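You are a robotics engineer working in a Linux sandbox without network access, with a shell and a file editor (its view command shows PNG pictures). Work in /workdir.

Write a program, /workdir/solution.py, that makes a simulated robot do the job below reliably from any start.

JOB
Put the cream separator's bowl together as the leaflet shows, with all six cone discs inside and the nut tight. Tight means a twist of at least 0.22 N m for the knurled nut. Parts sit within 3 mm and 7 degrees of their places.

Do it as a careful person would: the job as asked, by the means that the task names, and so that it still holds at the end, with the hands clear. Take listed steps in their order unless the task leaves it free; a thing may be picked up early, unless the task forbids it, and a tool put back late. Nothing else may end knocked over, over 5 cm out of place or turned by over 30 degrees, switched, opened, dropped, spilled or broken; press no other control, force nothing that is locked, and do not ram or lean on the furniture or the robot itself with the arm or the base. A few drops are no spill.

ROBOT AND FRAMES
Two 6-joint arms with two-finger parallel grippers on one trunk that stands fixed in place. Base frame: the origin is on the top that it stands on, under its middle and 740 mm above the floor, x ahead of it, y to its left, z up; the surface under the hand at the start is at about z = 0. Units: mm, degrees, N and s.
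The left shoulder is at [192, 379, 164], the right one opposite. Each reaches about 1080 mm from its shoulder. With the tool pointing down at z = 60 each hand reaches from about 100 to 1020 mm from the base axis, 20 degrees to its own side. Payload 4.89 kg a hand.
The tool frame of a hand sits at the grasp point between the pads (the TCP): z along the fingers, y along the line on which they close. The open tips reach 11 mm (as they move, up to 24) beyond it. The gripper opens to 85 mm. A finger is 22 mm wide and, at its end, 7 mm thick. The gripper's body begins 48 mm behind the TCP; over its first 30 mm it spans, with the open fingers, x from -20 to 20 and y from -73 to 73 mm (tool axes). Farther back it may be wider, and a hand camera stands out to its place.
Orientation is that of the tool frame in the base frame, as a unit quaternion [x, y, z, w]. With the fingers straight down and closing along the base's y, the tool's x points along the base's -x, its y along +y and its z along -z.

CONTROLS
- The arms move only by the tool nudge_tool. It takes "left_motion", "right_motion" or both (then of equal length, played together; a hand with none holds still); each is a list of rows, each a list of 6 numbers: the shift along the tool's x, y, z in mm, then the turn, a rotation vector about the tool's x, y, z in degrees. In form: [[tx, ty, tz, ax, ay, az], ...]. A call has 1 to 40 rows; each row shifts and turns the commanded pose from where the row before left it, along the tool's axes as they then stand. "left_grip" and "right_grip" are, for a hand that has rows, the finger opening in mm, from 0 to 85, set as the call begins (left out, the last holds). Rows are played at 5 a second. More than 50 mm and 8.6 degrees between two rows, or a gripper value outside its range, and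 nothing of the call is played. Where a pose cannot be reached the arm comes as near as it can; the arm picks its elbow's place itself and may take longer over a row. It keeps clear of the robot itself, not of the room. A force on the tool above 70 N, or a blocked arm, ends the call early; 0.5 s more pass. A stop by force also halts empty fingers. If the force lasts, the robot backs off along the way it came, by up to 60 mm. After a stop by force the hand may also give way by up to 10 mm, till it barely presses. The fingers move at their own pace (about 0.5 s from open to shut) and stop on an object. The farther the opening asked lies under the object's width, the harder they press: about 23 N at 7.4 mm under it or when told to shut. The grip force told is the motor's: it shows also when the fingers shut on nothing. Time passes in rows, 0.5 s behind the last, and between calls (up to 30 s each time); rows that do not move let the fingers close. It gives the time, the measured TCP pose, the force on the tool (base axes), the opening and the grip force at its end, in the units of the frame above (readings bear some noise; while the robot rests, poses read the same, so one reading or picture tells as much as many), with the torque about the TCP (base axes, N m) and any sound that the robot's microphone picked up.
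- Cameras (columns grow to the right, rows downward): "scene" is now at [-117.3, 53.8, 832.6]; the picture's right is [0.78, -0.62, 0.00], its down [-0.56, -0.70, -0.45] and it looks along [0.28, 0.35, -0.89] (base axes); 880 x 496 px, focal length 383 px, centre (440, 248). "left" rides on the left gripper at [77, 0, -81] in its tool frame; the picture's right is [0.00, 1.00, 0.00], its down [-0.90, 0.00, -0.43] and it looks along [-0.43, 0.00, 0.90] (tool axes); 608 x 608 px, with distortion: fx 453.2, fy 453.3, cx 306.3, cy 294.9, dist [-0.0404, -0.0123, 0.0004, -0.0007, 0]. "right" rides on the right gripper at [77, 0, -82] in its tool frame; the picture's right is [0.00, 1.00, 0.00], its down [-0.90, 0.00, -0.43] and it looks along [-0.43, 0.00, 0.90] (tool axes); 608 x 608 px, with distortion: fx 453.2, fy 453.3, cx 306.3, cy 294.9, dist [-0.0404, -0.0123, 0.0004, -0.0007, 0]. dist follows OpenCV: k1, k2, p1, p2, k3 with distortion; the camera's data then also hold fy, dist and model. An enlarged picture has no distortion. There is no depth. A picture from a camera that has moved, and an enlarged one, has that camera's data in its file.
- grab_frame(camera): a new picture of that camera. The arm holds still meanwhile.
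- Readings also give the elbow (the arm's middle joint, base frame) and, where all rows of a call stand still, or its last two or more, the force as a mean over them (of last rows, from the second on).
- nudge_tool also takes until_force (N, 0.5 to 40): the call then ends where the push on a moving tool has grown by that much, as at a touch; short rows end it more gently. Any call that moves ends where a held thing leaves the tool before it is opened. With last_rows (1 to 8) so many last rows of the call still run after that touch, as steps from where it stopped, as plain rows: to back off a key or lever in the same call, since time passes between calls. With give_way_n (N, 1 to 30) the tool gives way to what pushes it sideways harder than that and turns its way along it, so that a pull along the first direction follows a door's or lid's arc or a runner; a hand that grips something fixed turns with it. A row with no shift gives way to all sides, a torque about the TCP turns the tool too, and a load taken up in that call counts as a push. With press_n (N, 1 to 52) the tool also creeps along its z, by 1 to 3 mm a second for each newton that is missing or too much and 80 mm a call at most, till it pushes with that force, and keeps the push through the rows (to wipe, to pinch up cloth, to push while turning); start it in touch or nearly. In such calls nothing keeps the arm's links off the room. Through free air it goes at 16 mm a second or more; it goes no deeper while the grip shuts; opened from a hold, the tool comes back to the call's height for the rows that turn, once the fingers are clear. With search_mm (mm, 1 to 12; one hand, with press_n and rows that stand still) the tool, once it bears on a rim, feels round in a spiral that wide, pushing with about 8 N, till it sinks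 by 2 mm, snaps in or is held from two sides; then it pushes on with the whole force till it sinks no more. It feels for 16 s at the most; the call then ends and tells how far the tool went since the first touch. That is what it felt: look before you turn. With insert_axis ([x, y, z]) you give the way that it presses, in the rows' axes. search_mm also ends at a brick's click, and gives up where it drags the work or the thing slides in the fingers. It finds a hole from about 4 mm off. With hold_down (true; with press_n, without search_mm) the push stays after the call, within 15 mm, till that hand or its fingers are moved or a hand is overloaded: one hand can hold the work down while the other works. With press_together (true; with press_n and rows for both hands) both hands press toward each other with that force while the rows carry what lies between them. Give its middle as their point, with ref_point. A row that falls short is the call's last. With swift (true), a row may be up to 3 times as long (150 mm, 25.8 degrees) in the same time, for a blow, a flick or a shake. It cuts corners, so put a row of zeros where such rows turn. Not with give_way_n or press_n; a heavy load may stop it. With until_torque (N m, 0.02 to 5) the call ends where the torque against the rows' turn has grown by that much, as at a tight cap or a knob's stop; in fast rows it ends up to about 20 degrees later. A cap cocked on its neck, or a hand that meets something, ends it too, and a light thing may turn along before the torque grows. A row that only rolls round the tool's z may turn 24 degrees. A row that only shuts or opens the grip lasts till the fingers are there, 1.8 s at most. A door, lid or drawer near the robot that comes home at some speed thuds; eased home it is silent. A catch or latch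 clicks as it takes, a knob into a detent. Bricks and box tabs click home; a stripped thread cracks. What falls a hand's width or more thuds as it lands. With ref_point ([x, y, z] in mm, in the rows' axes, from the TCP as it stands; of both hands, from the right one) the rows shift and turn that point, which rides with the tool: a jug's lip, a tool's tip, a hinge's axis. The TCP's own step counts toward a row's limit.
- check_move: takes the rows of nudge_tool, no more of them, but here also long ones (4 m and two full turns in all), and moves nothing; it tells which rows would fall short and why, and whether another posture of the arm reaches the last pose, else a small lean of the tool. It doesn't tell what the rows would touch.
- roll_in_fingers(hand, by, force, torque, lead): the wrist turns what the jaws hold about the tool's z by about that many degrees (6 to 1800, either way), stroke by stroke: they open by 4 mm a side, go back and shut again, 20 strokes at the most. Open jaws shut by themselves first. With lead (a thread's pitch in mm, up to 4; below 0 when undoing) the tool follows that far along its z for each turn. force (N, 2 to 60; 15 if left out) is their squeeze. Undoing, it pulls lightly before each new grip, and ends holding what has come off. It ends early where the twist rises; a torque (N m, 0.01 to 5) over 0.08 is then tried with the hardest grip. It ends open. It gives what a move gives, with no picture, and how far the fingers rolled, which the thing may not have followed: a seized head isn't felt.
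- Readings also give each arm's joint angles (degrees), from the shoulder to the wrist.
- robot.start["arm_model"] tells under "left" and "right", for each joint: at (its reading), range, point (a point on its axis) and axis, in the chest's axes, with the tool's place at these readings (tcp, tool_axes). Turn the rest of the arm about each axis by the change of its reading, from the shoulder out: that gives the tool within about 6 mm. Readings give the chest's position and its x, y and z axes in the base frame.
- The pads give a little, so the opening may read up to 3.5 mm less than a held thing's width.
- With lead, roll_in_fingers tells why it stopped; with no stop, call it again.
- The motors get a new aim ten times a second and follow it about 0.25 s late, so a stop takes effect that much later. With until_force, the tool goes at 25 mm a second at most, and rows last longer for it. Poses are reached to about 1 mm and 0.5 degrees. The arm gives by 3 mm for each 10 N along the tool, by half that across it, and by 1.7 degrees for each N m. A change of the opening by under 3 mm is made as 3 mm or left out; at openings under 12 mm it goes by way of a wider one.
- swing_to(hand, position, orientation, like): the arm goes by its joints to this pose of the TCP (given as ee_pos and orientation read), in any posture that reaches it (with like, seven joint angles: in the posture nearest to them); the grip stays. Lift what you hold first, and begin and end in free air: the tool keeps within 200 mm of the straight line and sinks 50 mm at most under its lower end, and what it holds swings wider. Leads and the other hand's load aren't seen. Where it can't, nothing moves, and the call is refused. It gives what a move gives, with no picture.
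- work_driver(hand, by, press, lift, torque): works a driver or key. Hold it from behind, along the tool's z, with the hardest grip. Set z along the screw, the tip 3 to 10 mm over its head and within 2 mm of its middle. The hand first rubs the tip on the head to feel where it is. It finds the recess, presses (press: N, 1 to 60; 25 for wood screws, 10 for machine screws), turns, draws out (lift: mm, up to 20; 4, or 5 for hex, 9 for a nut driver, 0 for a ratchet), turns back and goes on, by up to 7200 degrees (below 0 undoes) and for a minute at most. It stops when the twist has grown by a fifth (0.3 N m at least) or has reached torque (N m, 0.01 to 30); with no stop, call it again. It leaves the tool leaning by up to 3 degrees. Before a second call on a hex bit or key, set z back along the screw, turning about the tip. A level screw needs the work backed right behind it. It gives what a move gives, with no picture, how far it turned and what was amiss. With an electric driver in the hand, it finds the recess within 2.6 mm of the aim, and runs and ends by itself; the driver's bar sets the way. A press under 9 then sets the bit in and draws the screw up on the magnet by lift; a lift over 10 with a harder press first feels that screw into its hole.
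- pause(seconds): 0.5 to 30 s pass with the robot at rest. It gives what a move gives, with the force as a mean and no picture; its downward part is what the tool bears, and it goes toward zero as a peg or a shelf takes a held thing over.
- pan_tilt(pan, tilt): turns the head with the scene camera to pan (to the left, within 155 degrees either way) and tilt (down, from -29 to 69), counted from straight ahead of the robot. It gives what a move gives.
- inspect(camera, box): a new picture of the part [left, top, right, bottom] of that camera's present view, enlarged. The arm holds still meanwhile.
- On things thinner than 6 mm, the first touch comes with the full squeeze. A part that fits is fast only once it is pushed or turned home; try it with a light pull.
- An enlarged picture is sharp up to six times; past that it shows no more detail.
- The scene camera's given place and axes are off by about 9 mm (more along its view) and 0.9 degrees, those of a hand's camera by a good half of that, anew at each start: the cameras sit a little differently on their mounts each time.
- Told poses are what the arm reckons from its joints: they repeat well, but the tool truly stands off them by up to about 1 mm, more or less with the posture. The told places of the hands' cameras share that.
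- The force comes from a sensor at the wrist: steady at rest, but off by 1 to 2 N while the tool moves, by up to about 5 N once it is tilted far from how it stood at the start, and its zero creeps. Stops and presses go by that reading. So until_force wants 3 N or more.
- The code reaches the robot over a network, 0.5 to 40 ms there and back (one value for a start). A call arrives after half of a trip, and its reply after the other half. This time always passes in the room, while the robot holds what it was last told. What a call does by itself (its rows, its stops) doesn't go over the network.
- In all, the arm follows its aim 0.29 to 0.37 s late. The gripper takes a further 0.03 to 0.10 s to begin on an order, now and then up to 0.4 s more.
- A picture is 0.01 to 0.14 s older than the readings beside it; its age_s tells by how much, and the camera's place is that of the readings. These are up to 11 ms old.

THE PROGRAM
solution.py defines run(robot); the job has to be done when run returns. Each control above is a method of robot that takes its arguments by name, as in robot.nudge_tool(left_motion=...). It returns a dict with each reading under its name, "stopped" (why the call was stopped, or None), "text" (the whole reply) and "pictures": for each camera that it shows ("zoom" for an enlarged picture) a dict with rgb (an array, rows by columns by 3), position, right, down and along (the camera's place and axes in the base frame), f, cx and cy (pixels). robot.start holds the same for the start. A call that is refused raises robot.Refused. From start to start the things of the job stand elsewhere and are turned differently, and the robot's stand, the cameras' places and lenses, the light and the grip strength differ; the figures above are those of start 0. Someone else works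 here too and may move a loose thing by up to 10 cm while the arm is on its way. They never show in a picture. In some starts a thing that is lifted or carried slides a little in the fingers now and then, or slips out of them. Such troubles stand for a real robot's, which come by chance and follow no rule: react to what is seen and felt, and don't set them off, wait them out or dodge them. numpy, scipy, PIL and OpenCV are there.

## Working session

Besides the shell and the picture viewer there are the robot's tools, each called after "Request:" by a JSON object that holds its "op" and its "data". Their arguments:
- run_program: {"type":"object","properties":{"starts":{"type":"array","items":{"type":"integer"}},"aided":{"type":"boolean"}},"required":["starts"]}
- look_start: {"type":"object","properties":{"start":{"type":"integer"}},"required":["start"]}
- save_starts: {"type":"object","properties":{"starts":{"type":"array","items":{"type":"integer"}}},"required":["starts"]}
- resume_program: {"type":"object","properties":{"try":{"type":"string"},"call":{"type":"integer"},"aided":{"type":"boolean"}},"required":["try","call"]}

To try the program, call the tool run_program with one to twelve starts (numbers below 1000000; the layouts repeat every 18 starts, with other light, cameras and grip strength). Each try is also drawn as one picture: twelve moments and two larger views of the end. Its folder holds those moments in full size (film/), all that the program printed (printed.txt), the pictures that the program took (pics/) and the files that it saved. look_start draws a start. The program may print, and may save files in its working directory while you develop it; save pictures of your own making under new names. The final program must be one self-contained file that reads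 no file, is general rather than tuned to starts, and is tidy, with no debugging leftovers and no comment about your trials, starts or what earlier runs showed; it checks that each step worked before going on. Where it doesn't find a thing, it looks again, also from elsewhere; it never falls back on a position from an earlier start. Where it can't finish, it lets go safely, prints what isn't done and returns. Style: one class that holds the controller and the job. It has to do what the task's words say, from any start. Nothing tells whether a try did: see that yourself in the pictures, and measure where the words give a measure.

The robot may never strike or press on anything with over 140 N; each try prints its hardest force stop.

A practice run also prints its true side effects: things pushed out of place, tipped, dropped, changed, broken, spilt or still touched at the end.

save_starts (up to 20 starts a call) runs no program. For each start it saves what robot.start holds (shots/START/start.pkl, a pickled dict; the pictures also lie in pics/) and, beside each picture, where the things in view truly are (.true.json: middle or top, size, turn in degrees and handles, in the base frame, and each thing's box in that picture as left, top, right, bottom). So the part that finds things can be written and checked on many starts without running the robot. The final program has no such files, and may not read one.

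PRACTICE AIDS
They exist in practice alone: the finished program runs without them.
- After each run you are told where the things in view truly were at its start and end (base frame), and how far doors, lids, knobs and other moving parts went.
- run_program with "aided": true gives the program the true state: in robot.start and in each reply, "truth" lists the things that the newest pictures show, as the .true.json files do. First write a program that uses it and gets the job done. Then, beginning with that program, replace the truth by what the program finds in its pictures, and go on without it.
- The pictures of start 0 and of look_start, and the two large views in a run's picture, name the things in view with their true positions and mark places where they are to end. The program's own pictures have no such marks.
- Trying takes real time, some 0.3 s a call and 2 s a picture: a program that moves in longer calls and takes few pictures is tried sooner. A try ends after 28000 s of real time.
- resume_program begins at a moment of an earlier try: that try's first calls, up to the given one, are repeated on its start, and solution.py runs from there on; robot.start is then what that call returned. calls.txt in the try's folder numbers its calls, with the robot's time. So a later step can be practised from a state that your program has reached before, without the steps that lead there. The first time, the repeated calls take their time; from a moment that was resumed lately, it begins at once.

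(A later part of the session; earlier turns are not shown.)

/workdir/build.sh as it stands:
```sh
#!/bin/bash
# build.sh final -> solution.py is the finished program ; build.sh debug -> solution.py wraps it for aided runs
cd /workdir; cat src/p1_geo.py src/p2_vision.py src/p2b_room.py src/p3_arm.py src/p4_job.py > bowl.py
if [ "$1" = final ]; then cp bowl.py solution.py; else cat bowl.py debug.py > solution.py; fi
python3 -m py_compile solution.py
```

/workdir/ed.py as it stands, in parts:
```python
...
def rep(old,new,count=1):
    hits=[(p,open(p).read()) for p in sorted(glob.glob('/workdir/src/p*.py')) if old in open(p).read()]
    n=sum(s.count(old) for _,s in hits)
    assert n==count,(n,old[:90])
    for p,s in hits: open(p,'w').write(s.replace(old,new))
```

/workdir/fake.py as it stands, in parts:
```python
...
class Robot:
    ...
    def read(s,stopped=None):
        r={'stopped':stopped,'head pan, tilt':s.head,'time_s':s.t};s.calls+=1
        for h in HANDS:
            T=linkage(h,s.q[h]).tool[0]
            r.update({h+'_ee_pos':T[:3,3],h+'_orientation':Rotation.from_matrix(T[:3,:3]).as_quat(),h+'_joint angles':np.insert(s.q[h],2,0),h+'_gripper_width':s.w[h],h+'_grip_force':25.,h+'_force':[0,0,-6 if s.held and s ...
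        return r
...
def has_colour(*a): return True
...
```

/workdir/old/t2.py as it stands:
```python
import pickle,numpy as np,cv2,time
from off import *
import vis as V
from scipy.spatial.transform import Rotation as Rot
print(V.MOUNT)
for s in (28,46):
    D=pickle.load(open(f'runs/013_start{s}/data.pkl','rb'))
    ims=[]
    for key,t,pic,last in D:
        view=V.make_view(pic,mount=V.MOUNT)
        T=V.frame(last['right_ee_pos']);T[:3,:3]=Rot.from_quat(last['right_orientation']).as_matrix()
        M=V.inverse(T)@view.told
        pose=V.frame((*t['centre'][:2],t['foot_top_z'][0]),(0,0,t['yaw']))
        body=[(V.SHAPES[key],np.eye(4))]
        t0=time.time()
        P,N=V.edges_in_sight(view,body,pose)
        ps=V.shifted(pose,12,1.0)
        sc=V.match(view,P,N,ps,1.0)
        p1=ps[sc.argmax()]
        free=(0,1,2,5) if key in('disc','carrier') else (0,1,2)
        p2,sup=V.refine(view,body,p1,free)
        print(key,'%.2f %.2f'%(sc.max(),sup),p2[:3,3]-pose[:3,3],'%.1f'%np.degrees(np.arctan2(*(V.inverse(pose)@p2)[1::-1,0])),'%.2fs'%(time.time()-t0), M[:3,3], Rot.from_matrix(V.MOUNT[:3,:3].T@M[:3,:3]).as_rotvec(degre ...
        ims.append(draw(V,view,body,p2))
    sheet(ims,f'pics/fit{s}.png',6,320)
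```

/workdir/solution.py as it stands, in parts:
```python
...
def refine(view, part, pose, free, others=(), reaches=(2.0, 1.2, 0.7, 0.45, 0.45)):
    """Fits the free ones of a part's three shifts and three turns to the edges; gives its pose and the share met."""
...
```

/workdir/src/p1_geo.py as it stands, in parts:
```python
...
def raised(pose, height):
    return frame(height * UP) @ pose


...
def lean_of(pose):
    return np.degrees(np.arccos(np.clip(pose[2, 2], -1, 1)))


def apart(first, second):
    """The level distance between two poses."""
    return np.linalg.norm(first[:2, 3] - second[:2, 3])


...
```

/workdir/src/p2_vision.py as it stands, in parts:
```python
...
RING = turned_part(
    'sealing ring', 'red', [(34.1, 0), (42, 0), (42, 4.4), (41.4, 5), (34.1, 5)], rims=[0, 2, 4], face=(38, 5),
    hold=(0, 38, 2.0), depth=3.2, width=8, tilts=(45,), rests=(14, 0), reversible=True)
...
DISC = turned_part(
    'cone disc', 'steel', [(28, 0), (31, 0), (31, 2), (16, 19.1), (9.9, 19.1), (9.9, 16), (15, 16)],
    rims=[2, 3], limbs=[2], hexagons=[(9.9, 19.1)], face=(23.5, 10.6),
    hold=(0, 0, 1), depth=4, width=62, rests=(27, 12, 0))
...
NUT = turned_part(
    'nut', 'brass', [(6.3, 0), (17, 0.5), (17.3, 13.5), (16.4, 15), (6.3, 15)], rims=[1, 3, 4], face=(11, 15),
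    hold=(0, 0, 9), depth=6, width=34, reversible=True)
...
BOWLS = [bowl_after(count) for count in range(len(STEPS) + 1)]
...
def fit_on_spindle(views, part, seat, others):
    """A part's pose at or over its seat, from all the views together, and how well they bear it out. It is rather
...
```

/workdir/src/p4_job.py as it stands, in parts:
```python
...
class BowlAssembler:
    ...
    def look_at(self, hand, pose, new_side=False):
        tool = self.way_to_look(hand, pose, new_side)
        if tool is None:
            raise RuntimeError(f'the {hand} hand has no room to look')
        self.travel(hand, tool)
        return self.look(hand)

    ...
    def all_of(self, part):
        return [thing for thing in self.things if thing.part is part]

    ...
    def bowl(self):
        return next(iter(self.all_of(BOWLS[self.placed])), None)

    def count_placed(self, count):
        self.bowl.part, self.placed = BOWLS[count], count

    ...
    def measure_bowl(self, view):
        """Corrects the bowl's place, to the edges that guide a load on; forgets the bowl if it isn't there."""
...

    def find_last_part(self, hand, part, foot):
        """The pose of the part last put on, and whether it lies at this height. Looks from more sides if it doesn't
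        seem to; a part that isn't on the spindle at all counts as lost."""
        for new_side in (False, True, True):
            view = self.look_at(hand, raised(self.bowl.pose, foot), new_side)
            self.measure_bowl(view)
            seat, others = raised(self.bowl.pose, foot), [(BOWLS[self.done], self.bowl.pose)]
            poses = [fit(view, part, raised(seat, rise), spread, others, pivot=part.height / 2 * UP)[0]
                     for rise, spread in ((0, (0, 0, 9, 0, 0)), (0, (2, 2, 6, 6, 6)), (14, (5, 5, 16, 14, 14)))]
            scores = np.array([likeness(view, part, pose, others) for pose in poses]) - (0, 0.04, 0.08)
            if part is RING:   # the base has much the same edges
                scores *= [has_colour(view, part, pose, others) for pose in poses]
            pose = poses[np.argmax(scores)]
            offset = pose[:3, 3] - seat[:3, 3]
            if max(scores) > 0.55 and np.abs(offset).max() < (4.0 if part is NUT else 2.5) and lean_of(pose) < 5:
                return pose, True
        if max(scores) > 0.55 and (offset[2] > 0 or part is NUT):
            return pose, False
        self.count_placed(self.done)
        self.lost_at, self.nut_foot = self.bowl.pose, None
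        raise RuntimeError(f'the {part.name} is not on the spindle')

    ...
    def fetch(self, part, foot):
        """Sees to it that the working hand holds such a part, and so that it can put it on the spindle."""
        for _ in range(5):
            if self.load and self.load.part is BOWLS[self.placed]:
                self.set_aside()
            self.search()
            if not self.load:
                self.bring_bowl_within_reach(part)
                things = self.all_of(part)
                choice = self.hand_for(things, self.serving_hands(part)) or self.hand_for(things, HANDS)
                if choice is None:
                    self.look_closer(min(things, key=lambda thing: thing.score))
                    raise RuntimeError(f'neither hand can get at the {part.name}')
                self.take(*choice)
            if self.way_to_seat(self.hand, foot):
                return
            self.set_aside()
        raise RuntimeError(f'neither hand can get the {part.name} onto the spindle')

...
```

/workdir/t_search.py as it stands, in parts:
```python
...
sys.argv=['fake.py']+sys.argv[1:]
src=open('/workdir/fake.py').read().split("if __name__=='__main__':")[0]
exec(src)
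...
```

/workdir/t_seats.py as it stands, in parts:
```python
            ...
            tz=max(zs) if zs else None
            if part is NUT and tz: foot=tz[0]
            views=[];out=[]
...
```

```bash
cd /workdir && sed -n 330,490p src/p2_vision.py; cat t_seat406.py; cat t2.py; cat ed.py
```

```text
    changes[:, :3, :3] = Rotation.from_rotvec(np.c_[draws[:, 3:], np.zeros(len(draws))], degrees=True).as_matrix()
    changes[:, :3, 3] = draws[:, :3] + pivot - changes[:, :3, :3] @ np.array(pivot, float)
    poses = guess @ changes
    scores = match(view, part, guess, poses, 1.2, others)
    fits = [refine([view], part, pose, free, others) for pose in (guess, *poses[np.argsort(-scores)[:2]])]
    pose, support = max(fits, key=lambda result: result[1])
    if part.hexagons:
        spun = [pose @ upright((0, 0, 0), yaw) for yaw in range(-30, 30, 3)]
        pose = max(spun, key=lambda trial: match(view, part, trial, trial[None], 0.3, others)[0])
        pose, support = refine([view], part, pose, free + [5], others, reaches=(0.8, 0.5, 0.4, 0.4))
    return pose, support


def could_be(view, part, colours):
    """Which of a picture's colours could be the part's. Metal may mirror or glare."""
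    red, green, blue = np.moveaxis(colours, -1, 0)
    glaring = (green > view.glare) & (blue < view.glare)
    return {'blue': blue > 1.25 * red, 'red': red > 1.9 * green, 'steel': (0.75 * blue < red) & (red < 2.0 * blue),
            'brass': (1.7 * blue < red) & (red < 1.9 * green) | glaring}[part.colour]


def has_colour(view, part, pose, others=()):
    """Whether the picture shows the part's colour where its face would be."""
    points = apply(pose, part.face[0] * heading(np.arange(0, 360, 15)) + part.face[1] * UP)
    seen = points[in_sight(view, points, [(part, pose), *others])]
    return len(seen) > 0 and could_be(view, part, np.median(pick(view, view.smooth, seen), axis=0))


def likeness(view, part, pose, others=()):
    return match(view, part, pose, pose[None], 0.6, others)[0]


def points_under(view, pixels, heights):
    """The points at these heights that show at these pixels."""
    eye, rays = view.pose[:3, 3], np.c_[(pixels - view.centre) / view.f, np.ones(len(pixels))] @ view.pose[:3, :3].T
    return eye + rays * ((heights - eye[2]) / np.minimum(rays[:, 2], -0.3))[:, None]


def poses_at(places, stance=np.eye(4)):
    poses = np.tile(stance, (len(places), 1, 1))
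    poses[:, :3, 3] += places
    return poses


def peaks_of(values, reach, least):
    """The flat indices of a table's local maxima, highest first."""
    peaks = np.flatnonzero((values == cv2.dilate(values, np.ones((reach, reach)))) & (values > least))
    return peaks[np.argsort(-values.flat[peaks])]


def detect(view, parts):
    """The parts that may stand upright in a picture, best first, as records of part, pose and score."""
    found = []
    for part in parts:
        extent = np.vstack([part.radius * heading(np.arange(0, 360, 45)), part.height * UP])
        for height in part.rests:
            step = max(2.0, 3.0 * pixels_per_mm(view, points_under(view, view.centre[None], height)[0]))
            columns, rows = np.arange(0, view.size[0], step), np.arange(0, view.size[1], step)
            poses = poses_at(points_under(view, grid(columns, rows), height))
            typical = poses[len(columns) // 2 * len(rows) + len(rows) // 2]
            scores = match(view, part, typical, poses, 2.0).reshape(len(columns), len(rows))
            for pose in poses[peaks_of(scores, 11, 0.35)[:10]]:
                if in_picture(view, apply(pose, extent)).all() and has_colour(view, part, pose):
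                    pose = refine([view], part, pose, (0, 1), reaches=(3.0, 2.0, 1.0, 0.7))[0]
                    doubt = 0.0 if height == part.rests[0] else 0.15
                    found.append(Record(part=part, pose=pose, score=likeness(view, part, pose) - doubt))
    return sorted(found, key=lambda thing: -thing.score)


def colour_mask(view, part):
    """Where a picture plainly shows a part's colour, and not that of the stands, the bench or the robot."""
    red, green, blue = np.moveaxis(view.smooth, -1, 0)
    plain = {'blue': blue > 1.8 * red, 'red': red > 2.2 * blue, 'steel': green > 120,
             'brass': (green > 2 * blue) | (green > view.glare)}
    return could_be(view, part, view.smooth) & plain[part.colour]


def patches_of(view, part):
    """The places over the bench where a picture shows patches of about a part's colour and size, clearest first."""
    size = 0.75 * part.radius * pixels_per_mm(view, points_under(view, view.centre[None], 20)[0]) / 4
    mask = cv2.resize(colour_mask(view, part).astype(np.float32), None, fx=0.25, fy=0.25, interpolation=cv2.INTER_AREA)
    contrast = cv2.GaussianBlur(mask, (0, 0), size) - cv2.GaussianBlur(mask, (0, 0), 2 * size)
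    rows, columns = np.unravel_index(peaks_of(contrast, 5, 0.025), contrast.shape)
    return points_under(view, 4 * np.c_[columns, rows] + 1.5, 20)


def overlap(view, part, pose):
    """How well a part's silhouette agrees with the patch of its colour in a picture, from 0 to 1."""
    corners = np.rint(project(view, apply(pose, surface_of(part))).clip(-1e4, 1e4)).astype(np.int32)
    silhouette, mask = np.zeros(view.size[::-1], np.uint8), colour_mask(view, part)
    for before, after in zip(corners, corners[1:]):
        for index in range(len(before)):
            facet = np.array([before[index - 1], before[index], after[index], after[index - 1]])
            cv2.fillConvexPoly(silhouette, facet, 1)
    around = cv2.dilate(silhouette, np.ones((1 + 2 * int(5 * pixels_per_mm(view, pose[:3, 3])),) * 2, np.uint8))
    return (silhouette & mask).sum() / max((silhouette | around & mask).sum(), 1)


def agreement(view, part, pose):
    """How well a picture bears a pose out by edges and colour; one that is much out of sight or afloat counts less."""
    shown = in_sight(view, apply(pose, surface_of(part).reshape(-1, 3)), ()).mean()
    afloat = max(heights_of(part, pose)[0] - 25, 0) / 100
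    return (likeness(view, with_all_edges(part), pose) + overlap(view, part, pose)) / 2 * min(shown + 0.15, 1) - afloat


def slid_to(view, pose, rise):
    """The pose slid along the camera's line of sight, so that it stands this much higher."""
    ray = pose[:3, 3] - view.pose[:3, 3]
    return frame(rise * ray / ray[2]) @ pose


def fit_any_way(view, part, place):
    """The part as it may lie near a place, any way up, on the bench or on something: a record like detect's."""
    shape = with_all_edges(part)
    offsets = grid(*[np.linspace(-0.4, 0.4, 9) * part.radius] * 2, (0, 12, 26, 42))
    pixels, trials = project(view, place) + offsets[:, :2] * pixels_per_mm(view, place), []
    for lean in range(0, 91 if part.reversible else 181, 10):
        for azimuth in np.linspace(0, 360, 1 + int(30 * np.sin(np.radians(lean))), endpoint=False):
            stance = frame(turn=lean * heading(azimuth)) @ frame(-part.height / 2 * UP)
            poses = poses_at(points_under(view, pixels, offsets[:, 2] - heights_of(part, stance)[0]), stance)
            scores = match(view, shape, poses[len(poses) // 2], poses, 2.0)
            trials.append((scores.max(), poses[scores.argmax()]))
    poses = [refine([view], shape, pose, range(5), reaches=(3.0, 3.0, 2.0, 1.2, 0.7, 0.45))[0]
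             for _, pose in sorted(trials, key=lambda trial: -trial[0])[:16]]
    pose = max(poses, key=lambda pose: agreement(view, part, pose))
    lowest = heights_of(part, pose)[0]
    return Record(part=part, pose=slid_to(view, pose, -lowest * (lowest < 6)), score=agreement(view, part, pose))


def fit_on_spindle(views, part, seat, others):
    """A part's pose at or over its seat, from all the views together, and how well they bear it out. It is rather
    taken to lie level and in the middle, as far as its edges allow."""
    fits = []
    for rise, spread, doubt in ((0, (0, 0, 9, 0, 0), 0), (0, (2, 2, 6, 6, 6), 0.04), (14, (5, 5, 16, 14, 14), 0.08)):
        pose = fit(views[-1], part, raised(seat, rise), spread, others, pivot=part.height / 2 * UP)[0]
        pose, support = refine(views, part, pose, np.flatnonzero(spread), others, reaches=(1.2, 0.7, 0.45, 0.45))
        score = np.mean([likeness(view, part, pose, others) for view in views]) - doubt
        if part is RING and not has_colour(views[-1], part, pose, others):   # the base has much the same edges
            score = support = 0.0
        fits.append((score + 0.3 * support, pose, score))
    return max(fits, key=lambda result: result[0])[1:]


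def best_of(views, part, poses):
    """The pose, from about one of these, that the views bear out best, and how well. One at rest is the likelier."""
    def merit(pose):
        return np.mean([agreement(view, part, pose) for view in views])

    shape = with_all_edges(part)
    free = max([*poses, *(refine([view], shape, pose, range(5))[0] for view in views for pose in poses)], key=merit)
    resting = at_rest(part, free)
    for spread, tolerance in ((8.0, 1.2), (1.5, 0.5)):
        trials = poses_at(grid(*[np.linspace(-spread, spread, 13)] * 2, [0]), resting)
        resting = trials[sum(match(view, shape, resting, trials, tolerance) for view in views).argmax()]
    return max((free, merit(free)), (resting, merit(resting) + 0.06), key=lambda result: result[1])

from lib2 import *
from off import loadpic
r='runs/040_start406/pics/'
def V(n,mount=CAMERA_MOUNT,opening=74):
    p=loadpic(r+n+'_zoom');cam=make_view(p).pose;tool=cam@inverse(CAMERA_MOUNT)
    return make_view(p,tool@mount,tool,opening)
def calib(ns,part,place):
    views=[V(n,opening=22) for n in ns]
    poses=[min(detect(v,[part]),key=lambda f:apart(f.pose,upright(place))).pose for v in views]
    mount=CAMERA_MOUNT
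    for spread in ((8, 8, 18, 0, 0), (2, 2, 5, 0, 0)):
        s=[]
        for i,v in enumerate(views):
            pl=apply(v.tool@mount@inverse(v.pose),poses[i][:3,3]);v.pose=v.tool@mount
            poses[i]=fit(v,part,upright(pl,yaw_of(poses[i])),spread)[0];s.append(apply(inverse(v.pose),poses[i][:3,3]))
        mount,pl,err=solve_mount([v.tool for v in views],np.array(s))
    print('cal',pl,err);return mount
if __name__=='__main__':
    for n in ('016','019','021','024','027','029','032','034','037'):
        v=V(n);print(n,v.tool[:3,3],round(yaw_of(v.tool)))
from t_seat406 import *
mount=calib(('021','024','027','029','032','034'),BASE,(273,19,0))
ims=[]
bowl=upright((273,19,0),48)
for n,placed,done in (('072',2,1),('093',3,2),('095',3,2),('098',3,2),('119',3,2),('122',3,2)):
    v=V(n,mount)
    shapes=BOWLS[done:placed+1]
    poses=[fit(v,s,bowl,(25,25,0,0,0))[0] for s in shapes];sc=[likeness(v,s,p) for s,p in zip(shapes,poses)]
    bowl=poses[np.argmax(sc)]
    part,foot=STEPS[done];seat,others=raised(bowl,foot),[(BOWLS[done],bowl)]
    print(n,'bowl',bowl[:3,3],np.round(sc,2))
    res=[fit(v,part,raised(seat,rise),spread,others,pivot=part.height/2*UP) for rise,spread in ((0,(0,0,9,0,0)),(0,(2,2,6,6,6)),(14,(5,5,16,14,14)))]
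    for p,s in res: print('   ',p[:3,3]-seat[:3,3],'lean %.1f yaw %.0f sup %.2f like %.2f'%(lean_of(p),wrap(yaw_of(p),60),s,likeness(v,part,p,others)))
    u=project(v,seat[:3,3]).astype(int);a=v.image.clip(0,255).astype(np.uint8)[:,:,::-1]
    k=4;crop=cv2.resize(a[u[1]-60:u[1]+80,u[0]-70:u[0]+70],None,fx=k,fy=k,interpolation=cv2.INTER_CUBIC)
    P,_=edges_in_sight(v,part,res[1][0],others)
    for q in project(v,apply(res[1][0],P)): cv2.circle(crop,tuple(((q-u+[70,60]+.5)*k).astype(int).tolist()),1,(0,255,0),-1)
    ims.append(crop)
sheet(ims,'tmp.png',3)
import glob
def rep(old,new,count=1):
    hits=[(p,open(p).read()) for p in sorted(glob.glob('/workdir/src/p*.py')) if old in open(p).read()]
    n=sum(s.count(old) for _,s in hits)
    assert n==count,(n,old[:90])
    for p,s in hits: open(p,'w').write(s.replace(old,new))
```

```bash
cd /workdir && cat > an_s.py <<'E'
import numpy as np,collections
R=[eval(l) for f in('s0.txt','s1.txt') for l in open(f)]
print(len(R))
D=collections.defaultdict(list)
for r in R:
    run,pic,part,done,foot,tz,out=r
    if tz is None: print('none',r);continue
    lat,dz,lean,s=out[0]
    err=dz-(tz[0]-foot)
    D[part].append(err)
    if abs(err)>1.2 or lat>1.5 or lean>2.5 or s<0.65 or abs(tz[0]-foot)>1.5: print(r)
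for p,e in D.items(): e=np.array(e);print(p,len(e),np.percentile(e,[0,5,50,95,100]).round(1))
E
python3 an_s.py
```

```text
399
('030_start256', 26, 'sealing ring', 0, 14.0, (14.0, 0), [(2.5, 5.0, 3.3, 0.82), (0.6, 0.2, 1.1, 0.88)])
('030_start256', 66, 'nut', 10, 91.0, (91.0, 0), [(4.7, 8.7, 3.4, 0.87)])
('030_start258', 66, 'nut', 10, 101.0, (101.0, 0), [(1.7, 2.7, 4.1, 0.79), (0.0, -2.3, 0.0, 0.8)])
('030_start258', 68, 'nut', 10, 91.0, (91.0, 0), [(1.2, 2.0, 2.4, 0.8)])
('030_start260', 31, 'disc carrier', 1, 24.0, (24.0, 0), [(0.5, -2.3, 0.3, 0.77)])
('030_start260', 35, 'cone disc', 2, 26.0, (26.0, 0), [(1.2, 2.5, 0.3, 0.77)])
('030_start260', 49, 'cone disc', 4, 33.6, (34.0, 0), [(0.6, -1.7, 0.3, 0.75)])
('030_start260', 52, 'cone disc', 5, 37.4, (38.0, 0), [(0.6, -1.6, 0.3, 0.79)])
('030_start260', 67, 'nut', 10, 101.0, (101.0, 0), [(2.2, -1.2, 0.3, 0.78), (0.3, -0.9, 0.6, 0.79)])
('030_start260', 69, 'nut', 10, 91.0, (91.0, 0), [(0.0, -1.4, 0.0, 0.84)])
('030_start268', 54, 'cone disc', 6, 41.2, (42.0, 0), [(0.0, 2.3, 0.0, 0.83)])
none ('032_start270', 17, 'sealing ring', 0, 14.0, None, [(0.0, -3.3, 0.0, 0.0), (0.0, -3.1, 0.0, 0.0), (0.0, -2.9, 0.0, 0.0)])
none ('032_start270', 36, 'disc carrier', 1, 24.0, None, [(10.4, 18.5, 18.4, 0.18), (11.1, 22.8, 19.3, 0.14), (4.7, 12.8, 11.0, 0.08)])
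none ('032_start274', 34, 'disc carrier', 1, 24.0, None, [(6.2, 18.8, 0.7, 0.31), (5.9, 19.0, 1.7, 0.22), (6.4, 19.1, 1.0, 0.24)])
('032_start274', 62, 'cone disc', 3, 29.8, (30.0, 0), [(0.9, 2.2, 0.5, 0.79)])
('032_start274', 99, 'nut', 10, 91.0, (91.0, 180), [(2.1, -0.4, 8.3, 0.82), (0.0, -2.3, 0.0, 0.93), (0.0, -2.2, 0.0, 0.88)])
('032_start274', 102, 'nut', 10, 91.0, (91.0, 180), [(1.6, -0.8, 6.0, 0.82), (0.0, 0.4, 0.0, 0.81), (0.0, 0.6, 0.0, 0.79)])
('032_start274', 106, 'nut', 10, 91.0, (91.0, 180), [(0.7, 3.2, 3.0, 0.84)])
('032_start274', 107, 'nut', 10, 91.0, (91.0, 180), [(1.5, 6.0, 1.8, 0.82)])
('032_start274', 108, 'nut', 10, 91.0, (91.0, 180), [(5.4, 11.8, 3.6, 0.85)])
('032_start274', 109, 'nut', 10, 91.0, (91.0, 180), [(0.0, 1.7, 0.0, 0.88)])
('032_start274', 110, 'nut', 10, 91.0, (91.0, 180), [(0.0, 1.8, 0.0, 0.87)])
('032_start274', 114, 'nut', 10, 91.0, (91.0, 180), [(3.4, 6.4, 5.7, 0.85)])
('032_start279', 16, 'sealing ring', 0, 14.0, (-9.0, 58), [(0.0, -1.1, 0.0, 0.0)])
none ('032_start279', 18, 'disc carrier', 1, 24.0, None, [(5.8, 22.3, 7.3, 0.22), (6.4, 21.9, 7.5, 0.25), (6.2, 19.2, 7.1, 0.24)])
('032_start286', 20, 'sealing ring', 0, 14.0, (-6.0, 23), [(6.1, -6.6, 6.2, 0.62), (0.0, -3.3, 0.0, 0.0), (0.0, -3.1, 0.0, 0.0)])
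none ('032_start286', 74, 'top disc', 8, 49.0, None, [(0.9, -8.2, 7.9, 0.7), (0.0, -7.1, 0.0, 0.63), (0.8, -3.0, 0.9, 0.61)])
none ('033_start290', 25, 'disc carrier', 1, 24.0, None, [(6.5, 20.0, 6.2, 0.38), (5.3, 16.0, 0.5, 0.27), (6.5, 20.2, 6.2, 0.29)])
('033_start292', 111, 'nut', 10, 101.0, (101.0, 0), [(0.8, 1.9, 1.1, 0.78)])
('033_start292', 112, 'nut', 10, 91.0, (91.0, 0), [(0.6, 4.5, 3.1, 0.81), (0.0, 0.7, 0.0, 0.79), (0.6, 1.4, 1.9, 0.79)])
('033_start292', 115, 'nut', 10, 91.0, (91.0, 0), [(0.7, 2.0, 2.1, 0.82), (0.9, 1.1, 2.0, 0.81)])
('033_start292', 117, 'nut', 10, 91.0, (91.0, 0), [(5.5, 12.0, 7.7, 0.87), (0.0, 0.9, 0.0, 0.86)])
none ('033_start294', 38, 'disc carrier', 1, 24.0, None, [(5.1, 19.3, 5.5, 0.35), (6.6, 26.0, 7.0, 0.27), (5.0, 19.1, 5.4, 0.27)])
none ('033_start294', 70, 'top disc', 8, 49.0, None, [(0.3, -5.5, 6.5, 0.68), (0.0, -4.3, 0.0, 0.66), (0.0, -3.5, 0.0, 0.67)])
('033_start296', 28, 'sealing ring', 0, 14.0, (14.0, 180), [(0.0, -2.0, 0.0, 0.94)])
none ('033_start296', 30, 'disc carrier', 1, 24.0, None, [(4.3, 17.3, 0.6, 0.32), (8.2, 27.2, 9.8, 0.28), (4.2, 16.7, 1.6, 0.24)])
('033_start296', 80, 'top disc', 8, 49.0, (49.0, 0), [(0.6, 2.4, 0.2, 0.83), (0.6, 1.1, 0.1, 0.82)])
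none ('033_start296', 86, 'nut', 10, 91.0, None, [(7.6, 18.9, 12.8, 0.7), (7.4, 16.8, 13.4, 0.46), (4.0, 4.4, 4.3, 0.53)])
('033_start296', 93, 'nut', 10, 91.0, (91.0, 0), [(0.5, 2.1, 1.2, 0.85)])
('034_start290', 23, 'sealing ring', 0, 14.0, (14.0, 0), [(0.7, 1.5, 1.6, 0.91)])
none ('034_start290', 25, 'disc carrier', 1, 24.0, None, [(8.1, 26.1, 12.5, 0.41), (5.3, 16.6, 0.4, 0.24), (0.0, 6.2, 0.0, 0.22)])
('034_start290', 58, 'cone disc', 7, 45.0, (45.0, 0), [(0.0, 2.1, 0.0, 0.82)])
none ('034_start293', 33, 'disc carrier', 1, 24.0, None, [(6.6, 19.9, 5.9, 0.38), (6.9, 21.4, 15.0, 0.15), (0.0, 5.9, 0.0, 0.14)])
none ('034_start297', 18, 'sealing ring', 0, 14.0, None, [(0.0, -1.1, 0.0, 0.0), (0.0, -1.2, 0.0, 0.0), (0.0, -1.2, 0.0, 0.0)])
('034_start297', 29, 'sealing ring', 0, 14.0, (14.0, 180), [(0.7, -2.3, 1.6, 0.9)])
none ('034_start297', 37, 'disc carrier', 1, 24.0, None, [(4.6, 20.1, 5.8, 0.45), (5.3, 17.6, 1.8, 0.21), (0.0, 5.1, 0.0, 0.25)])
('034_start297', 111, 'nut', 10, 101.0, (101.0, 0), [(0.0, 3.0, 0.0, 0.85)])
('034_start297', 112, 'nut', 10, 91.0, (91.0, 0), [(0.5, 4.1, 2.9, 0.78)])
none ('034_start301', 20, 'sealing ring', 0, 14.0, None, [(0.0, -1.0, 0.0, 0.0), (0.0, -0.7, 0.0, 0.0), (0.0, -0.6, 0.0, 0.0)])
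none ('034_start301', 32, 'disc carrier', 1, 24.0, None, [(6.1, 19.5, 2.1, 0.33), (4.7, 19.3, 0.8, 0.19), (0.0, 6.1, 0.0, 0.22)])
('034_start301', 47, 'cone disc', 2, 26.0, (26.0, 0), [(1.0, 2.5, 0.5, 0.77)])
('034_start301', 53, 'cone disc', 4, 33.6, (34.0, 0), [(0.7, 1.6, 0.1, 0.77)])
('034_start301', 69, 'cone disc', 7, 45.0, (45.0, 0), [(0.4, 1.6, 0.1, 0.78), (0.5, 1.3, 0.2, 0.78)])
none ('034_start301', 72, 'top disc', 8, 49.0, None, [(0.9, -4.2, 7.0, 0.66), (0.0, -4.2, 0.0, 0.58), (0.0, -4.1, 0.0, 0.59)])
('035_start314', 35, 'cone disc', 2, 26.0, (26.0, 0), [(1.1, 2.2, 0.5, 0.82)])
('035_start314', 38, 'cone disc', 3, 29.8, (30.0, 0), [(0.8, 1.6, 0.6, 0.78)])
('035_start314', 59, 'nut', 10, 101.0, (101.0, 0), [(0.6, 1.9, 0.7, 0.76)])
('035_start314', 60, 'nut', 10, 91.0, (91.0, 0), [(5.0, 9.8, 5.5, 0.82), (0.0, 0.6, 0.0, 0.81)])
('035_start322', 64, 'nut', 10, 91.0, (91.0, 0), [(0.3, 1.6, 1.0, 0.81)])
('030_start257', 18, 'sealing ring', 0, 14.0, (14.0, 0), [(1.0, -1.6, 1.2, 0.89)])
('030_start257', 58, 'nut', 10, 101.0, (101.0, 0), [(0.0, -2.2, 0.0, 0.81)])
('030_start259', 58, 'disc carrier', 1, 24.0, (24.0, 0), [(0.6, 2.5, 0.7, 0.78)])
('030_start259', 70, 'cone disc', 5, 37.4, (38.0, 0), [(0.0, -0.8, 0.0, 0.86)])
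('030_start264', 53, 'top disc', 8, 49.0, (49.0, 0), [(0.0, 1.8, 0.0, 0.89)])
('030_start264', 59, 'nut', 10, 101.0, (101.0, 0), [(0.0, 1.5, 0.0, 0.77)])
('030_start264', 60, 'nut', 10, 91.0, (91.0, 0), [(0.6, 2.0, 0.7, 0.79)])
('030_start269', 30, 'cone disc', 2, 26.0, (26.0, 0), [(0.9, 2.1, 0.2, 0.81)])
('030_start269', 33, 'cone disc', 3, 29.8, (30.0, 0), [(0.8, 1.7, 0.2, 0.83)])
none ('032_start272', 25, 'disc carrier', 1, 24.0, None, [(6.3, 20.7, 5.8, 0.39), (5.1, 21.7, 6.0, 0.3), (0.0, 6.4, 0.0, 0.25)])
none ('032_start277', 17, 'sealing ring', 0, 14.0, None, [(0.0, -1.1, 0.0, 0.0)])
none ('032_start277', 19, 'disc carrier', 1, 24.0, None, [(7.1, 22.0, 7.5, 0.33), (5.4, 18.6, 6.0, 0.23), (6.8, 21.7, 7.8, 0.28)])
('032_start277', 60, 'cone disc', 4, 33.6, (34.0, 0), [(1.4, 2.5, 0.9, 0.69)])
('032_start277', 69, 'cone disc', 7, 45.0, (45.0, 0), [(0.7, 2.1, 0.1, 0.72)])
none ('032_start277', 71, 'top disc', 8, 49.0, None, [(0.7, -4.8, 6.8, 0.67), (0.0, -3.1, 0.0, 0.61), (0.0, -3.2, 0.0, 0.62)])
('032_start283', 23, 'sealing ring', 0, 14.0, (14.0, 0), [(0.0, 1.5, 0.0, 0.95)])
none ('032_start283', 31, 'disc carrier', 1, 24.0, None, [(5.8, 22.3, 5.3, 0.39), (0.0, 5.4, 0.0, 0.2), (7.5, 23.3, 5.9, 0.23)])
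('032_start283', 71, 'cone disc', 6, 41.2, (42.0, 0), [(0.0, 2.0, 0.0, 0.84)])
('032_start283', 74, 'cone disc', 7, 45.0, (45.0, 0), [(0.0, 1.6, 0.0, 0.85)])
none ('032_start283', 76, 'top disc', 8, 49.0, None, [(1.8, -0.0, 4.8, 0.6), (0.0, -2.9, 0.0, 0.58), (1.1, -2.4, 6.7, 0.54)])
('032_start287', 32, 'sealing ring', 0, 14.0, (14.0, 0), [(2.0, 1.2, 0.4, 0.91)])
none ('032_start287', 34, 'disc carrier', 1, 24.0, None, [(7.3, 22.1, 5.8, 0.44), (6.7, 22.3, 5.8, 0.33), (0.0, 5.1, 0.0, 0.22)])
('032_start287', 51, 'disc carrier', 1, 24.0, (24.0, 0), [(0.8, -0.4, 0.2, 0.64)])
('032_start287', 57, 'cone disc', 2, 26.0, (26.0, 0), [(1.1, 2.4, 0.4, 0.77)])
('032_start287', 60, 'cone disc', 3, 29.8, (30.0, 0), [(1.3, 3.1, 1.0, 0.77)])
('032_start287', 63, 'cone disc', 4, 33.6, (34.0, 0), [(1.1, 2.4, 0.7, 0.82)])
none ('032_start287', 74, 'top disc', 8, 49.0, None, [(0.4, -6.4, 8.4, 0.68), (0.0, -3.5, 0.0, 0.64), (0.2, -6.0, 7.8, 0.66)])
none ('032_start287', 95, 'hood', 9, 19.0, None, [(3.9, 17.2, 7.5, 0.83)])
none ('032_start287', 98, 'hood', 9, 19.0, None, [(3.8, 17.0, 7.4, 0.83), (3.6, 16.2, 7.3, 0.79)])
none ('032_start287', 104, 'hood', 9, 19.0, None, [(4.0, 17.0, 7.5, 0.78)])
('033_start291', 22, 'sealing ring', 0, 14.0, (-6.0, 24), [(0.0, -1.2, 0.0, 0.0), (0.0, -1.3, 0.0, 0.0), (0.0, -1.1, 0.0, 0.0)])
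('033_start293', 15, 'sealing ring', 0, 14.0, (-3.0, 25), [(0.0, -1.2, 0.0, 0.0), (0.0, -1.2, 0.0, 0.0), (0.0, -1.1, 0.0, 0.0)])
none ('033_start295', 24, 'disc carrier', 1, 24.0, None, [(6.2, 25.5, 5.3, 0.33), (6.4, 21.2, 7.1, 0.23), (0.0, 5.4, 0.0, 0.19)])
('033_start295', 39, 'disc carrier', 1, 24.0, (24.0, 0), [(0.5, -1.5, 0.1, 0.68)])
('033_start295', 55, 'cone disc', 4, 33.6, (34.0, 0), [(0.8, 2.1, 0.6, 0.66)])
('033_start295', 64, 'cone disc', 7, 45.0, (45.0, 0), [(0.5, 1.9, 0.4, 0.76)])
none ('033_start295', 78, 'nut', 10, 91.0, None, [(9.3, 22.3, 4.3, 0.71), (0.0, -7.8, 0.0, 0.41), (9.4, 22.5, 4.5, 0.48)])
none ('033_start297', 18, 'sealing ring', 0, 14.0, None, [(0.0, -1.1, 0.0, 0.0), (0.0, -1.5, 0.0, 0.0), (0.0, -1.7, 0.0, 0.0)])
('034_start291', 22, 'sealing ring', 0, 14.0, (-6.0, 24), [(0.0, -1.1, 0.0, 0.0), (0.0, -1.0, 0.0, 0.0), (0.0, -0.7, 0.0, 0.0)])
none ('034_start291', 39, 'disc carrier', 1, 24.0, None, [(2.9, 13.6, 9.6, 0.41), (5.5, 19.8, 2.0, 0.21), (0.0, 5.2, 0.0, 0.22)])
('034_start291', 70, 'disc carrier', 1, 24.0, (24.0, 0), [(1.2, -2.5, 0.2, 0.64)])
none ('034_start291', 91, 'top disc', 8, 49.0, None, [(0.8, -4.7, 7.4, 0.68), (0.0, -3.1, 0.0, 0.6), (1.1, -4.3, 7.2, 0.61)])
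none ('034_start291', 107, 'nut', 10, 91.0, None, [(7.7, 15.9, 14.3, 0.75), (6.2, 18.0, 11.9, 0.46), (0.0, -6.7, 0.0, 0.43)])
('034_start291', 123, 'nut', 10, 101.0, (101.0, 0), [(0.0, -1.3, 0.0, 0.81)])
('034_start291', 124, 'nut', 10, 91.0, (91.0, 0), [(4.6, 11.6, 8.1, 0.82)])
none ('034_start294', 30, 'disc carrier', 1, 24.0, None, [(5.2, 19.4, 5.4, 0.41), (6.7, 25.9, 6.5, 0.28), (5.3, 19.0, 5.5, 0.31)])
('034_start294', 56, 'cone disc', 6, 41.2, (42.0, 0), [(0.0, -1.0, 0.0, 0.81)])
('034_start294', 105, 'nut', 10, 91.0, (91.0, 0), [(1.2, 4.6, 3.4, 0.8)])
('034_start298', 19, 'sealing ring', 0, 14.0, (-7.0, 25), [(7.2, 34.5, 5.4, 0.72), (0.6, 14.7, 18.9, 0.63), (7.1, 34.7, 5.5, 0.59)])
('034_start298', 62, 'sealing ring', 0, 14.0, (14.0, 0), [(0.6, 1.7, 0.5, 0.92)])
none ('034_start298', 64, 'disc carrier', 1, 24.0, None, [(5.9, 21.7, 5.9, 0.39), (5.5, 19.2, 1.5, 0.26), (7.2, 26.2, 7.2, 0.28)])
('034_start298', 80, 'cone disc', 2, 26.0, (26.0, 0), [(1.1, 2.1, 0.5, 0.85)])
('034_start298', 83, 'cone disc', 3, 29.8, (30.0, 0), [(1.5, 2.4, 0.5, 0.83)])
none ('034_start298', 107, 'nut', 10, 91.0, None, [(11.9, 23.2, 4.5, 0.81), (0.0, -6.6, 0.0, 0.4), (8.8, 19.6, 11.6, 0.57)])
none ('034_start303', 25, 'disc carrier', 1, 24.0, None, [(6.2, 21.8, 6.0, 0.45), (7.6, 22.4, 5.8, 0.29), (6.3, 22.2, 6.0, 0.35)])
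('034_start303', 52, 'disc carrier', 1, 24.0, (24.0, 0), [(0.8, -0.9, 0.4, 0.63)])
('034_start303', 56, 'cone disc', 2, 26.0, (26.0, 0), [(0.5, 1.8, 0.6, 0.76)])
('034_start303', 95, 'top disc', 8, 49.0, (49.0, 0), [(0.3, 2.6, 0.2, 0.86)])
('035_start307', 24, 'cone disc', 2, 26.0, (26.0, 0), [(0.5, 1.9, 0.4, 0.8)])
('035_start307', 27, 'cone disc', 3, 29.8, (30.0, 0), [(0.5, 2.3, 0.2, 0.74), (0.5, 0.5, 0.4, 0.78)])
('035_start307', 34, 'cone disc', 5, 37.4, (38.0, 0), [(0.5, 2.0, 0.3, 0.86)])
('035_start307', 37, 'cone disc', 6, 41.2, (42.0, 0), [(0.0, 2.6, 0.0, 0.79), (0.0, 1.2, 0.0, 0.81)])
('035_start307', 41, 'cone disc', 7, 45.0, (45.0, 0), [(0.0, 2.5, 0.0, 0.8)])
('035_start311', 55, 'nut', 10, 101.0, (101.0, 0), [(0.0, 2.6, 0.0, 0.8)])
('035_start323', 33, 'disc carrier', 1, 24.0, (24.0, 0), [(0.0, 1.7, 0.0, 0.72)])
('035_start323', 42, 'cone disc', 3, 29.8, (30.0, 0), [(0.5, 2.6, 0.7, 0.83)])
('035_start323', 45, 'cone disc', 4, 33.6, (34.0, 0), [(0.0, 3.2, 0.0, 0.75), (0.0, 0.6, 0.0, 0.82)])
('035_start323', 83, 'nut', 10, 91.0, (91.0, 0), [(0.5, 2.0, 2.9, 0.85)])
sealing ring 40 [-2.3 -1.6  0.4 19.  55.5]
disc carrier 32 [-2.5 -1.9 -0.4  1.   2.5]
cone disc 185 [-2.2 -0.9  0.2  2.1  2.9]
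top disc 26 [-0.8 -0.4  0.4  2.2  2.6]
hood 25 [-0.6 -0.4  0.   0.9  1.1]
nut 53 [-2.2 -1.2  1.2 10.5 12. ]
```

```bash
cd /workdir && grep -n "def apart" -A3 src/p1_geo.py && cat > e1.py <<'E'
from ed import rep
rep("""        if part is RING and not has_colour(views[-1], part, pose, others):   # the base has much the same edges
            score = support = 0.0
""","""        if part.colour != 'steel' and not any(has_colour(view, part, pose, others) for view in views):
            score = support = 0.0   # what lies under it has much the same edges
""")
s=open('src/p4_job.py').read()
a=s.index("    def find_last_part(");b=s.index("        self.count_placed(self.done)\n        self.lost_at, self.nut_foot = self.bowl.pose, None")
s=s[:a]+'''    def find_last_part(self, hand, part, foot):
        """The pose of the part last put on, and whether it lies at this height. Looks from more sides after trouble or
        if it doesn't seem to; a part that isn't on the spindle at all counts as lost."""
        lowest = -2.0 if part is DISC else -4.0   # where a disc is missing, the one under it shows
        highest, views = 4.0 if part is NUT else 2.7, []
        for new_side in (False, True, True):
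            views.append(self.look_at(hand, raised(self.bowl.pose, foot), new_side))
            self.measure_bowl(views[-1])
            seat = raised(self.bowl.pose, foot)
            pose, score = fit_on_spindle(views, part, seat, [(BOWLS[self.done], self.bowl.pose)])
            rise = pose[2, 3] - seat[2, 3]
            in_seat = score > 0.55 and lowest < rise < highest and apart(pose, seat) < 2.7 and lean_of(pose) < 5
            if in_seat and (new_side or not self.troubles):
                return pose, True
        if score > 0.55 and (rise > 0 or part is NUT):
            return pose, False
'''+s[b:]
open('src/p4_job.py','w').write(s)
rep("""                things = self.all_of(part)
                choice =""","""                things = self.all_of(part)
                things = [thing for thing in things if apart(thing.pose, self.bowl.pose) < 45] or things
                choice =""")
rep('''        """Sees to it that the working hand holds such a part, and so that it can put it on the spindle."""''','''        """Sees to it that the working hand holds such a part, and so that it can put it on the spindle.
        One that lies amiss on the bowl comes first."""''')
E
python3 e1.py && sed -i "s/            if part is NUT and tz: foot=tz\[0\]/            if part.colour=='steel': seq=[];continue\n            if part is NUT and tz: foot=tz[0]/" t_seats.py && (python3 t_seats.py 0 > c0.txt 2>&1 & python3 t_seats.py 1 > c1.txt 2>&1 & wait); nproc; wc -l c0.txt c1.txt; grep -n "fit\b\|likeness\|best_of\|refine" fake.py | head -30
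```

```text
63:def apart(first, second):
64-    """The level distance between two poses."""
65-    return np.linalg.norm(first[:2, 3] - second[:2, 3])
66-
2
   99 c0.txt
   87 c1.txt
  186 total
120:def fit(view,part,guess,spread,others=(),pivot=None):
125:def likeness(view,part,pose,others=()):
130:def agreement(view,part,pose): return likeness(view,part,pose)
131:def best_of(views,part,poses):
132:    p=max(poses,key=lambda p:likeness(views[-1],part,p)+likeness(views[0],part,p));return p,max(likeness(v,part,p) for v in views)
```

```bash
cd /workdir && cat > an_c.py <<'E'
import numpy as np,collections
R=[eval(l) for f in('c0.txt','c1.txt') for l in open(f)]
for r in R:
    run,pic,part,done,foot,tz,out=r
    seated=tz is not None and abs(tz[0]-foot)<2
    ok=[s>0.55 and -4<dz<(4 if part=='nut' else 2.7) and lat<2.7 and lean<5 for lat,dz,lean,s in out]
    if seated and not any(ok): print('REJECT',r)
    if seated and min(o[3] for o in out)<0.6: print('LOW',r)
    if not seated and (any(ok) or out[-1][3]>0.55): print('NOTSEATED',ok,r)
E
python3 an_c.py; sed -n 112,140p fake.py; sed -i 's/^    res=\[fit.*/    views=(views if n in("095","098","122") else [])+[v];p,s=fit_on_spindle(views,part,seat,others);print("   joint",p[:3,3]-seat[:3,3],round(lean_of(p),1),round(s,2));continue/' t2.py && sed -i 's/^ims=\[\]/ims=[];views=[]/; s/^sheet(.*//' t2.py && python3 t2.py
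```

```text
REJECT ('030_start256', 66, 'nut', 10, 91.0, (91.0, 0), [(4.7, 8.7, 3.4, 0.87)])
LOW ('032_start274', 99, 'nut', 10, 91.0, (91.0, 180), [(0.0, -1.7, 0.0, 0.0), (0.0, -2.3, 0.0, 0.93), (0.0, -2.2, 0.0, 0.88)])
REJECT ('032_start274', 107, 'nut', 10, 91.0, (91.0, 180), [(1.5, 6.0, 1.8, 0.82)])
REJECT ('032_start274', 108, 'nut', 10, 91.0, (91.0, 180), [(5.4, 11.8, 3.6, 0.85)])
LOW ('032_start274', 111, 'nut', 10, 91.0, (91.0, 180), [(0.0, 0.7, 0.0, 0.0), (0.0, 0.9, 0.0, 0.84)])
REJECT ('032_start274', 113, 'nut', 10, 91.0, (91.0, 180), [(0.0, 0.7, 0.0, 0.0)])
LOW ('032_start274', 113, 'nut', 10, 91.0, (91.0, 180), [(0.0, 0.7, 0.0, 0.0)])
REJECT ('032_start274', 114, 'nut', 10, 91.0, (91.0, 180), [(3.4, 6.4, 5.7, 0.85)])
REJECT ('034_start297', 112, 'nut', 10, 91.0, (91.0, 0), [(0.5, 4.1, 2.9, 0.78)])
REJECT ('035_start314', 59, 'nut', 10, 101.0, (101.0, 0), [(0.0, -0.8, 0.0, 0.0)])
LOW ('035_start314', 59, 'nut', 10, 101.0, (101.0, 0), [(0.0, -0.8, 0.0, 0.0)])
REJECT ('035_start322', 64, 'nut', 10, 91.0, (91.0, 0), [(0.0, 1.3, 0.0, 0.0)])
LOW ('035_start322', 64, 'nut', 10, 91.0, (91.0, 0), [(0.0, 1.3, 0.0, 0.0)])
REJECT ('030_start257', 59, 'nut', 10, 91.0, (91.0, 0), [(0.0, -0.4, 0.0, 0.0)])
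LOW ('030_start257', 59, 'nut', 10, 91.0, (91.0, 0), [(0.0, -0.4, 0.0, 0.0)])
REJECT ('034_start291', 124, 'nut', 10, 91.0, (91.0, 0), [(4.6, 11.6, 8.1, 0.82)])
REJECT ('034_start294', 105, 'nut', 10, 91.0, (91.0, 0), [(1.2, 4.6, 3.4, 0.8)])
NOTSEATED [False, False, False] ('034_start298', 19, 'sealing ring', 0, 14.0, (-7.0, 25), [(7.2, 34.5, 5.4, 0.72), (0.6, 14.7, 18.9, 0.63), (7.1, 34.7, 5.5, 0.59)])
REJECT ('035_start311', 56, 'nut', 10, 91.0, (91.0, 0), [(0.0, 1.4, 0.0, 0.0)])
LOW ('035_start311', 56, 'nut', 10, 91.0, (91.0, 0), [(0.0, 1.4, 0.0, 0.0)])
def detect(view,parts):
    out=[]
    for part in parts:
        for o in real(part):
            ext=np.vstack([part.radius*heading(np.arange(0,360,45)),part.height*UP])
            if all(o is not x for x in R.on) and o.pose[2,3]<30 and lean_of(seen_as(o))<5 and in_picture(view,apply(o.pose,ext)).all() and visible(view,part,o.pose):
                out.append(Record(part=part,pose=frame(R.err if view.head else (0,0,0))@seen_as(o),score=.8+.1*(not view.head)))
    return out
def fit(view,part,guess,spread,others=(),pivot=None):
    o=min(real(part),key=lambda o:np.linalg.norm(o.pose[:3,3]-guess[:3,3]))
    p=same(o,guess)
    return (p,.9) if apart(p,guess)<spread[0]+4 else (guess,.2)
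def same(o,guess): return turned_over(o.part,o.pose) if o.part.reversible and o.pose[:3,2]@guess[:3,2]<0 else o.pose.copy()
def likeness(view,part,pose,others=()):
    o=min(real(part),key=lambda o:np.linalg.norm(o.pose[:3,3]-pose[:3,3]))
    return .9 if np.linalg.norm(same(o,pose)[:3,3]-pose[:3,3])<1 and visible(view,part,pose,.35) else .1
def has_colour(*a): return True
def patches_of(view,part): return [middle_of(part,o.pose) for o in real(part) if all(o is not x for x in R.on) and visible(view,part,o.pose)]
def agreement(view,part,pose): return likeness(view,part,pose)
def best_of(views,part,poses):
    p=max(poses,key=lambda p:likeness(views[-1],part,p)+likeness(views[0],part,p));return p,max(likeness(v,part,p) for v in views)
def fit_any_way(view,part,place):
    o=min(real(part),key=lambda o:np.linalg.norm(o.pose[:3,3]-place))
    return Record(part=part,pose=seen_as(o) if np.linalg.norm((middle_of(part,o.pose)-place)[:2])<30 else frame(place),score=.8)
class Ctl(BowlAssembler):
    def survey(s):
        f=f'/tmp/survey{L}.pkl'
        if not os.path.exists(f):
            super().survey();pickle.dump((s.sides,s.leaflet,[Record(size=v.size,pose=v.pose,f=v.f,centre=v.centre) for v in s.head_views]),open(f,'wb'))
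cal [273.1   20.29   0.  ] 0.12528210166126974
072 bowl [272.97  20.31   0.  ] [0.85 0.89]
   joint [ 0.49 -0.25 -0.98] 0.3 0.78
093 bowl [272.79  20.14   0.  ] [0.78 0.87]
   joint [ 0.88 -0.17  0.54] 0.2 0.76
095 bowl [272.74  20.4    0.  ] [0.79 0.87]
   joint [ 1.08 -0.33  0.4 ] 0.0 0.76
098 bowl [272.97  20.41   0.  ] [0.78 0.88]
   joint [ 1.02 -0.21 -0.02] 0.4 0.79
119 bowl [272.65  20.12   0.  ] [0.72 0.83]
   joint [ 0.69 -0.03  4.21] 0.4 0.75
122 bowl [272.71  20.2    0.  ] [0.76 0.87]
   joint [0.73 0.16 3.78] 0.3 0.8
```

```bash
cd /workdir && cat > e2.py <<'E'
from ed import rep
rep("if part.colour != 'steel' and not any(has_colour","if part.colour in ('red', 'blue') and not any(has_colour")
E
python3 e2.py && python3 - <<'E'
s=open('/workdir/fake.py').read()
s=s.replace("def has_colour(*a): return True\n","def has_colour(*a): return True\ndef refine(views,part,pose,free,others=(),reaches=None): return pose,.9\n")
open('/workdir/fake.py','w').write(s)
E
cat allfake.sh fsum.sh; grep -n "find_last_part\|def " debug.py | head -50; ./build.sh final; awk 'length>120' solution.py; python3 -m pyflakes solution.py 2>&1 | head; cp -r src old/src_041; (./allfake.sh 6 > /dev/null 2>&1 &)
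```

```text
#!/bin/bash
cd /workdir; (for s in "$@"; do python3 fake.py $s 0 1 2 3 4 5 6 7 8; done > /tmp/f0.txt 2>&1 & for s in "$@"; do python3 fake.py $s 9 10 11 12 13 14 15 16 17; done > /tmp/f1.txt 2>&1; wait); cat /tmp/f0.txt /tmp/f1.txt | grep -v "^The bowl is\|^Not done\|slipped out of" | uniq -c | sed 's/^ *//; s/cone/c/g' | cut -c1-700
#!/bin/bash
cat /tmp/f0.txt /tmp/f1.txt | grep -v "^The bowl is\|^Not done\|slipped out of\|nut slid over" | uniq -c | sed -E 's/^ *//; s/->\[[^]]*\]/>/g; s/DROP\[[^]]*\]/!/g; s/([LR]):[a-z]+ ?/\1/g; s/ seed[0-9]+//; s/ calls [0-9]+//' | cut -c1-260
8:def log(*a): print(*a,file=_log,flush=True)
11:    def call(s,control,**a):
19:    def cmp(s,tag,part,pose):
25:    def take_note(s,v):
27:    def locate(s,h,v,t): super().locate(h,v,t);s.cmp('LOCATE',t.part,t.pose)
28:    def study(s,h,t): super().study(h,t);s.cmp('STUDY',t.part,t.pose)
29:    def put_down(s,h,sites): log('PUTDOWN',h,s.load.part.name,'tilt %.0f'%tilt_of(inverse(s.load.pose)));super().put_down(h,sites)
30:    def measure_load(s,v):
32:    def measure_bowl(s,v):
36:    def calibrate(s,h):
38:    def take(s,h,t): log('TAKE',h,t.part.name,t.pose[:3,3]);super().take(h,t)
39:    def plan(s,h,g,shun_other):
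43:    def find_last_part(s,h,part,foot):
45:            r=super().find_last_part(h,part,foot);s.cmp(f'SEAT {r[1]} want {foot:.1f}',part,r[0]);return r
47:    def do_step(s,*a):
52:def fit(view,part,*a,**k):
55:def solve_mount(*a):
58:def fit_any_way(view,part,place):
62:def make_view(p,*a):
64:def run(robot):
python3.13: No module named pyflakes
```

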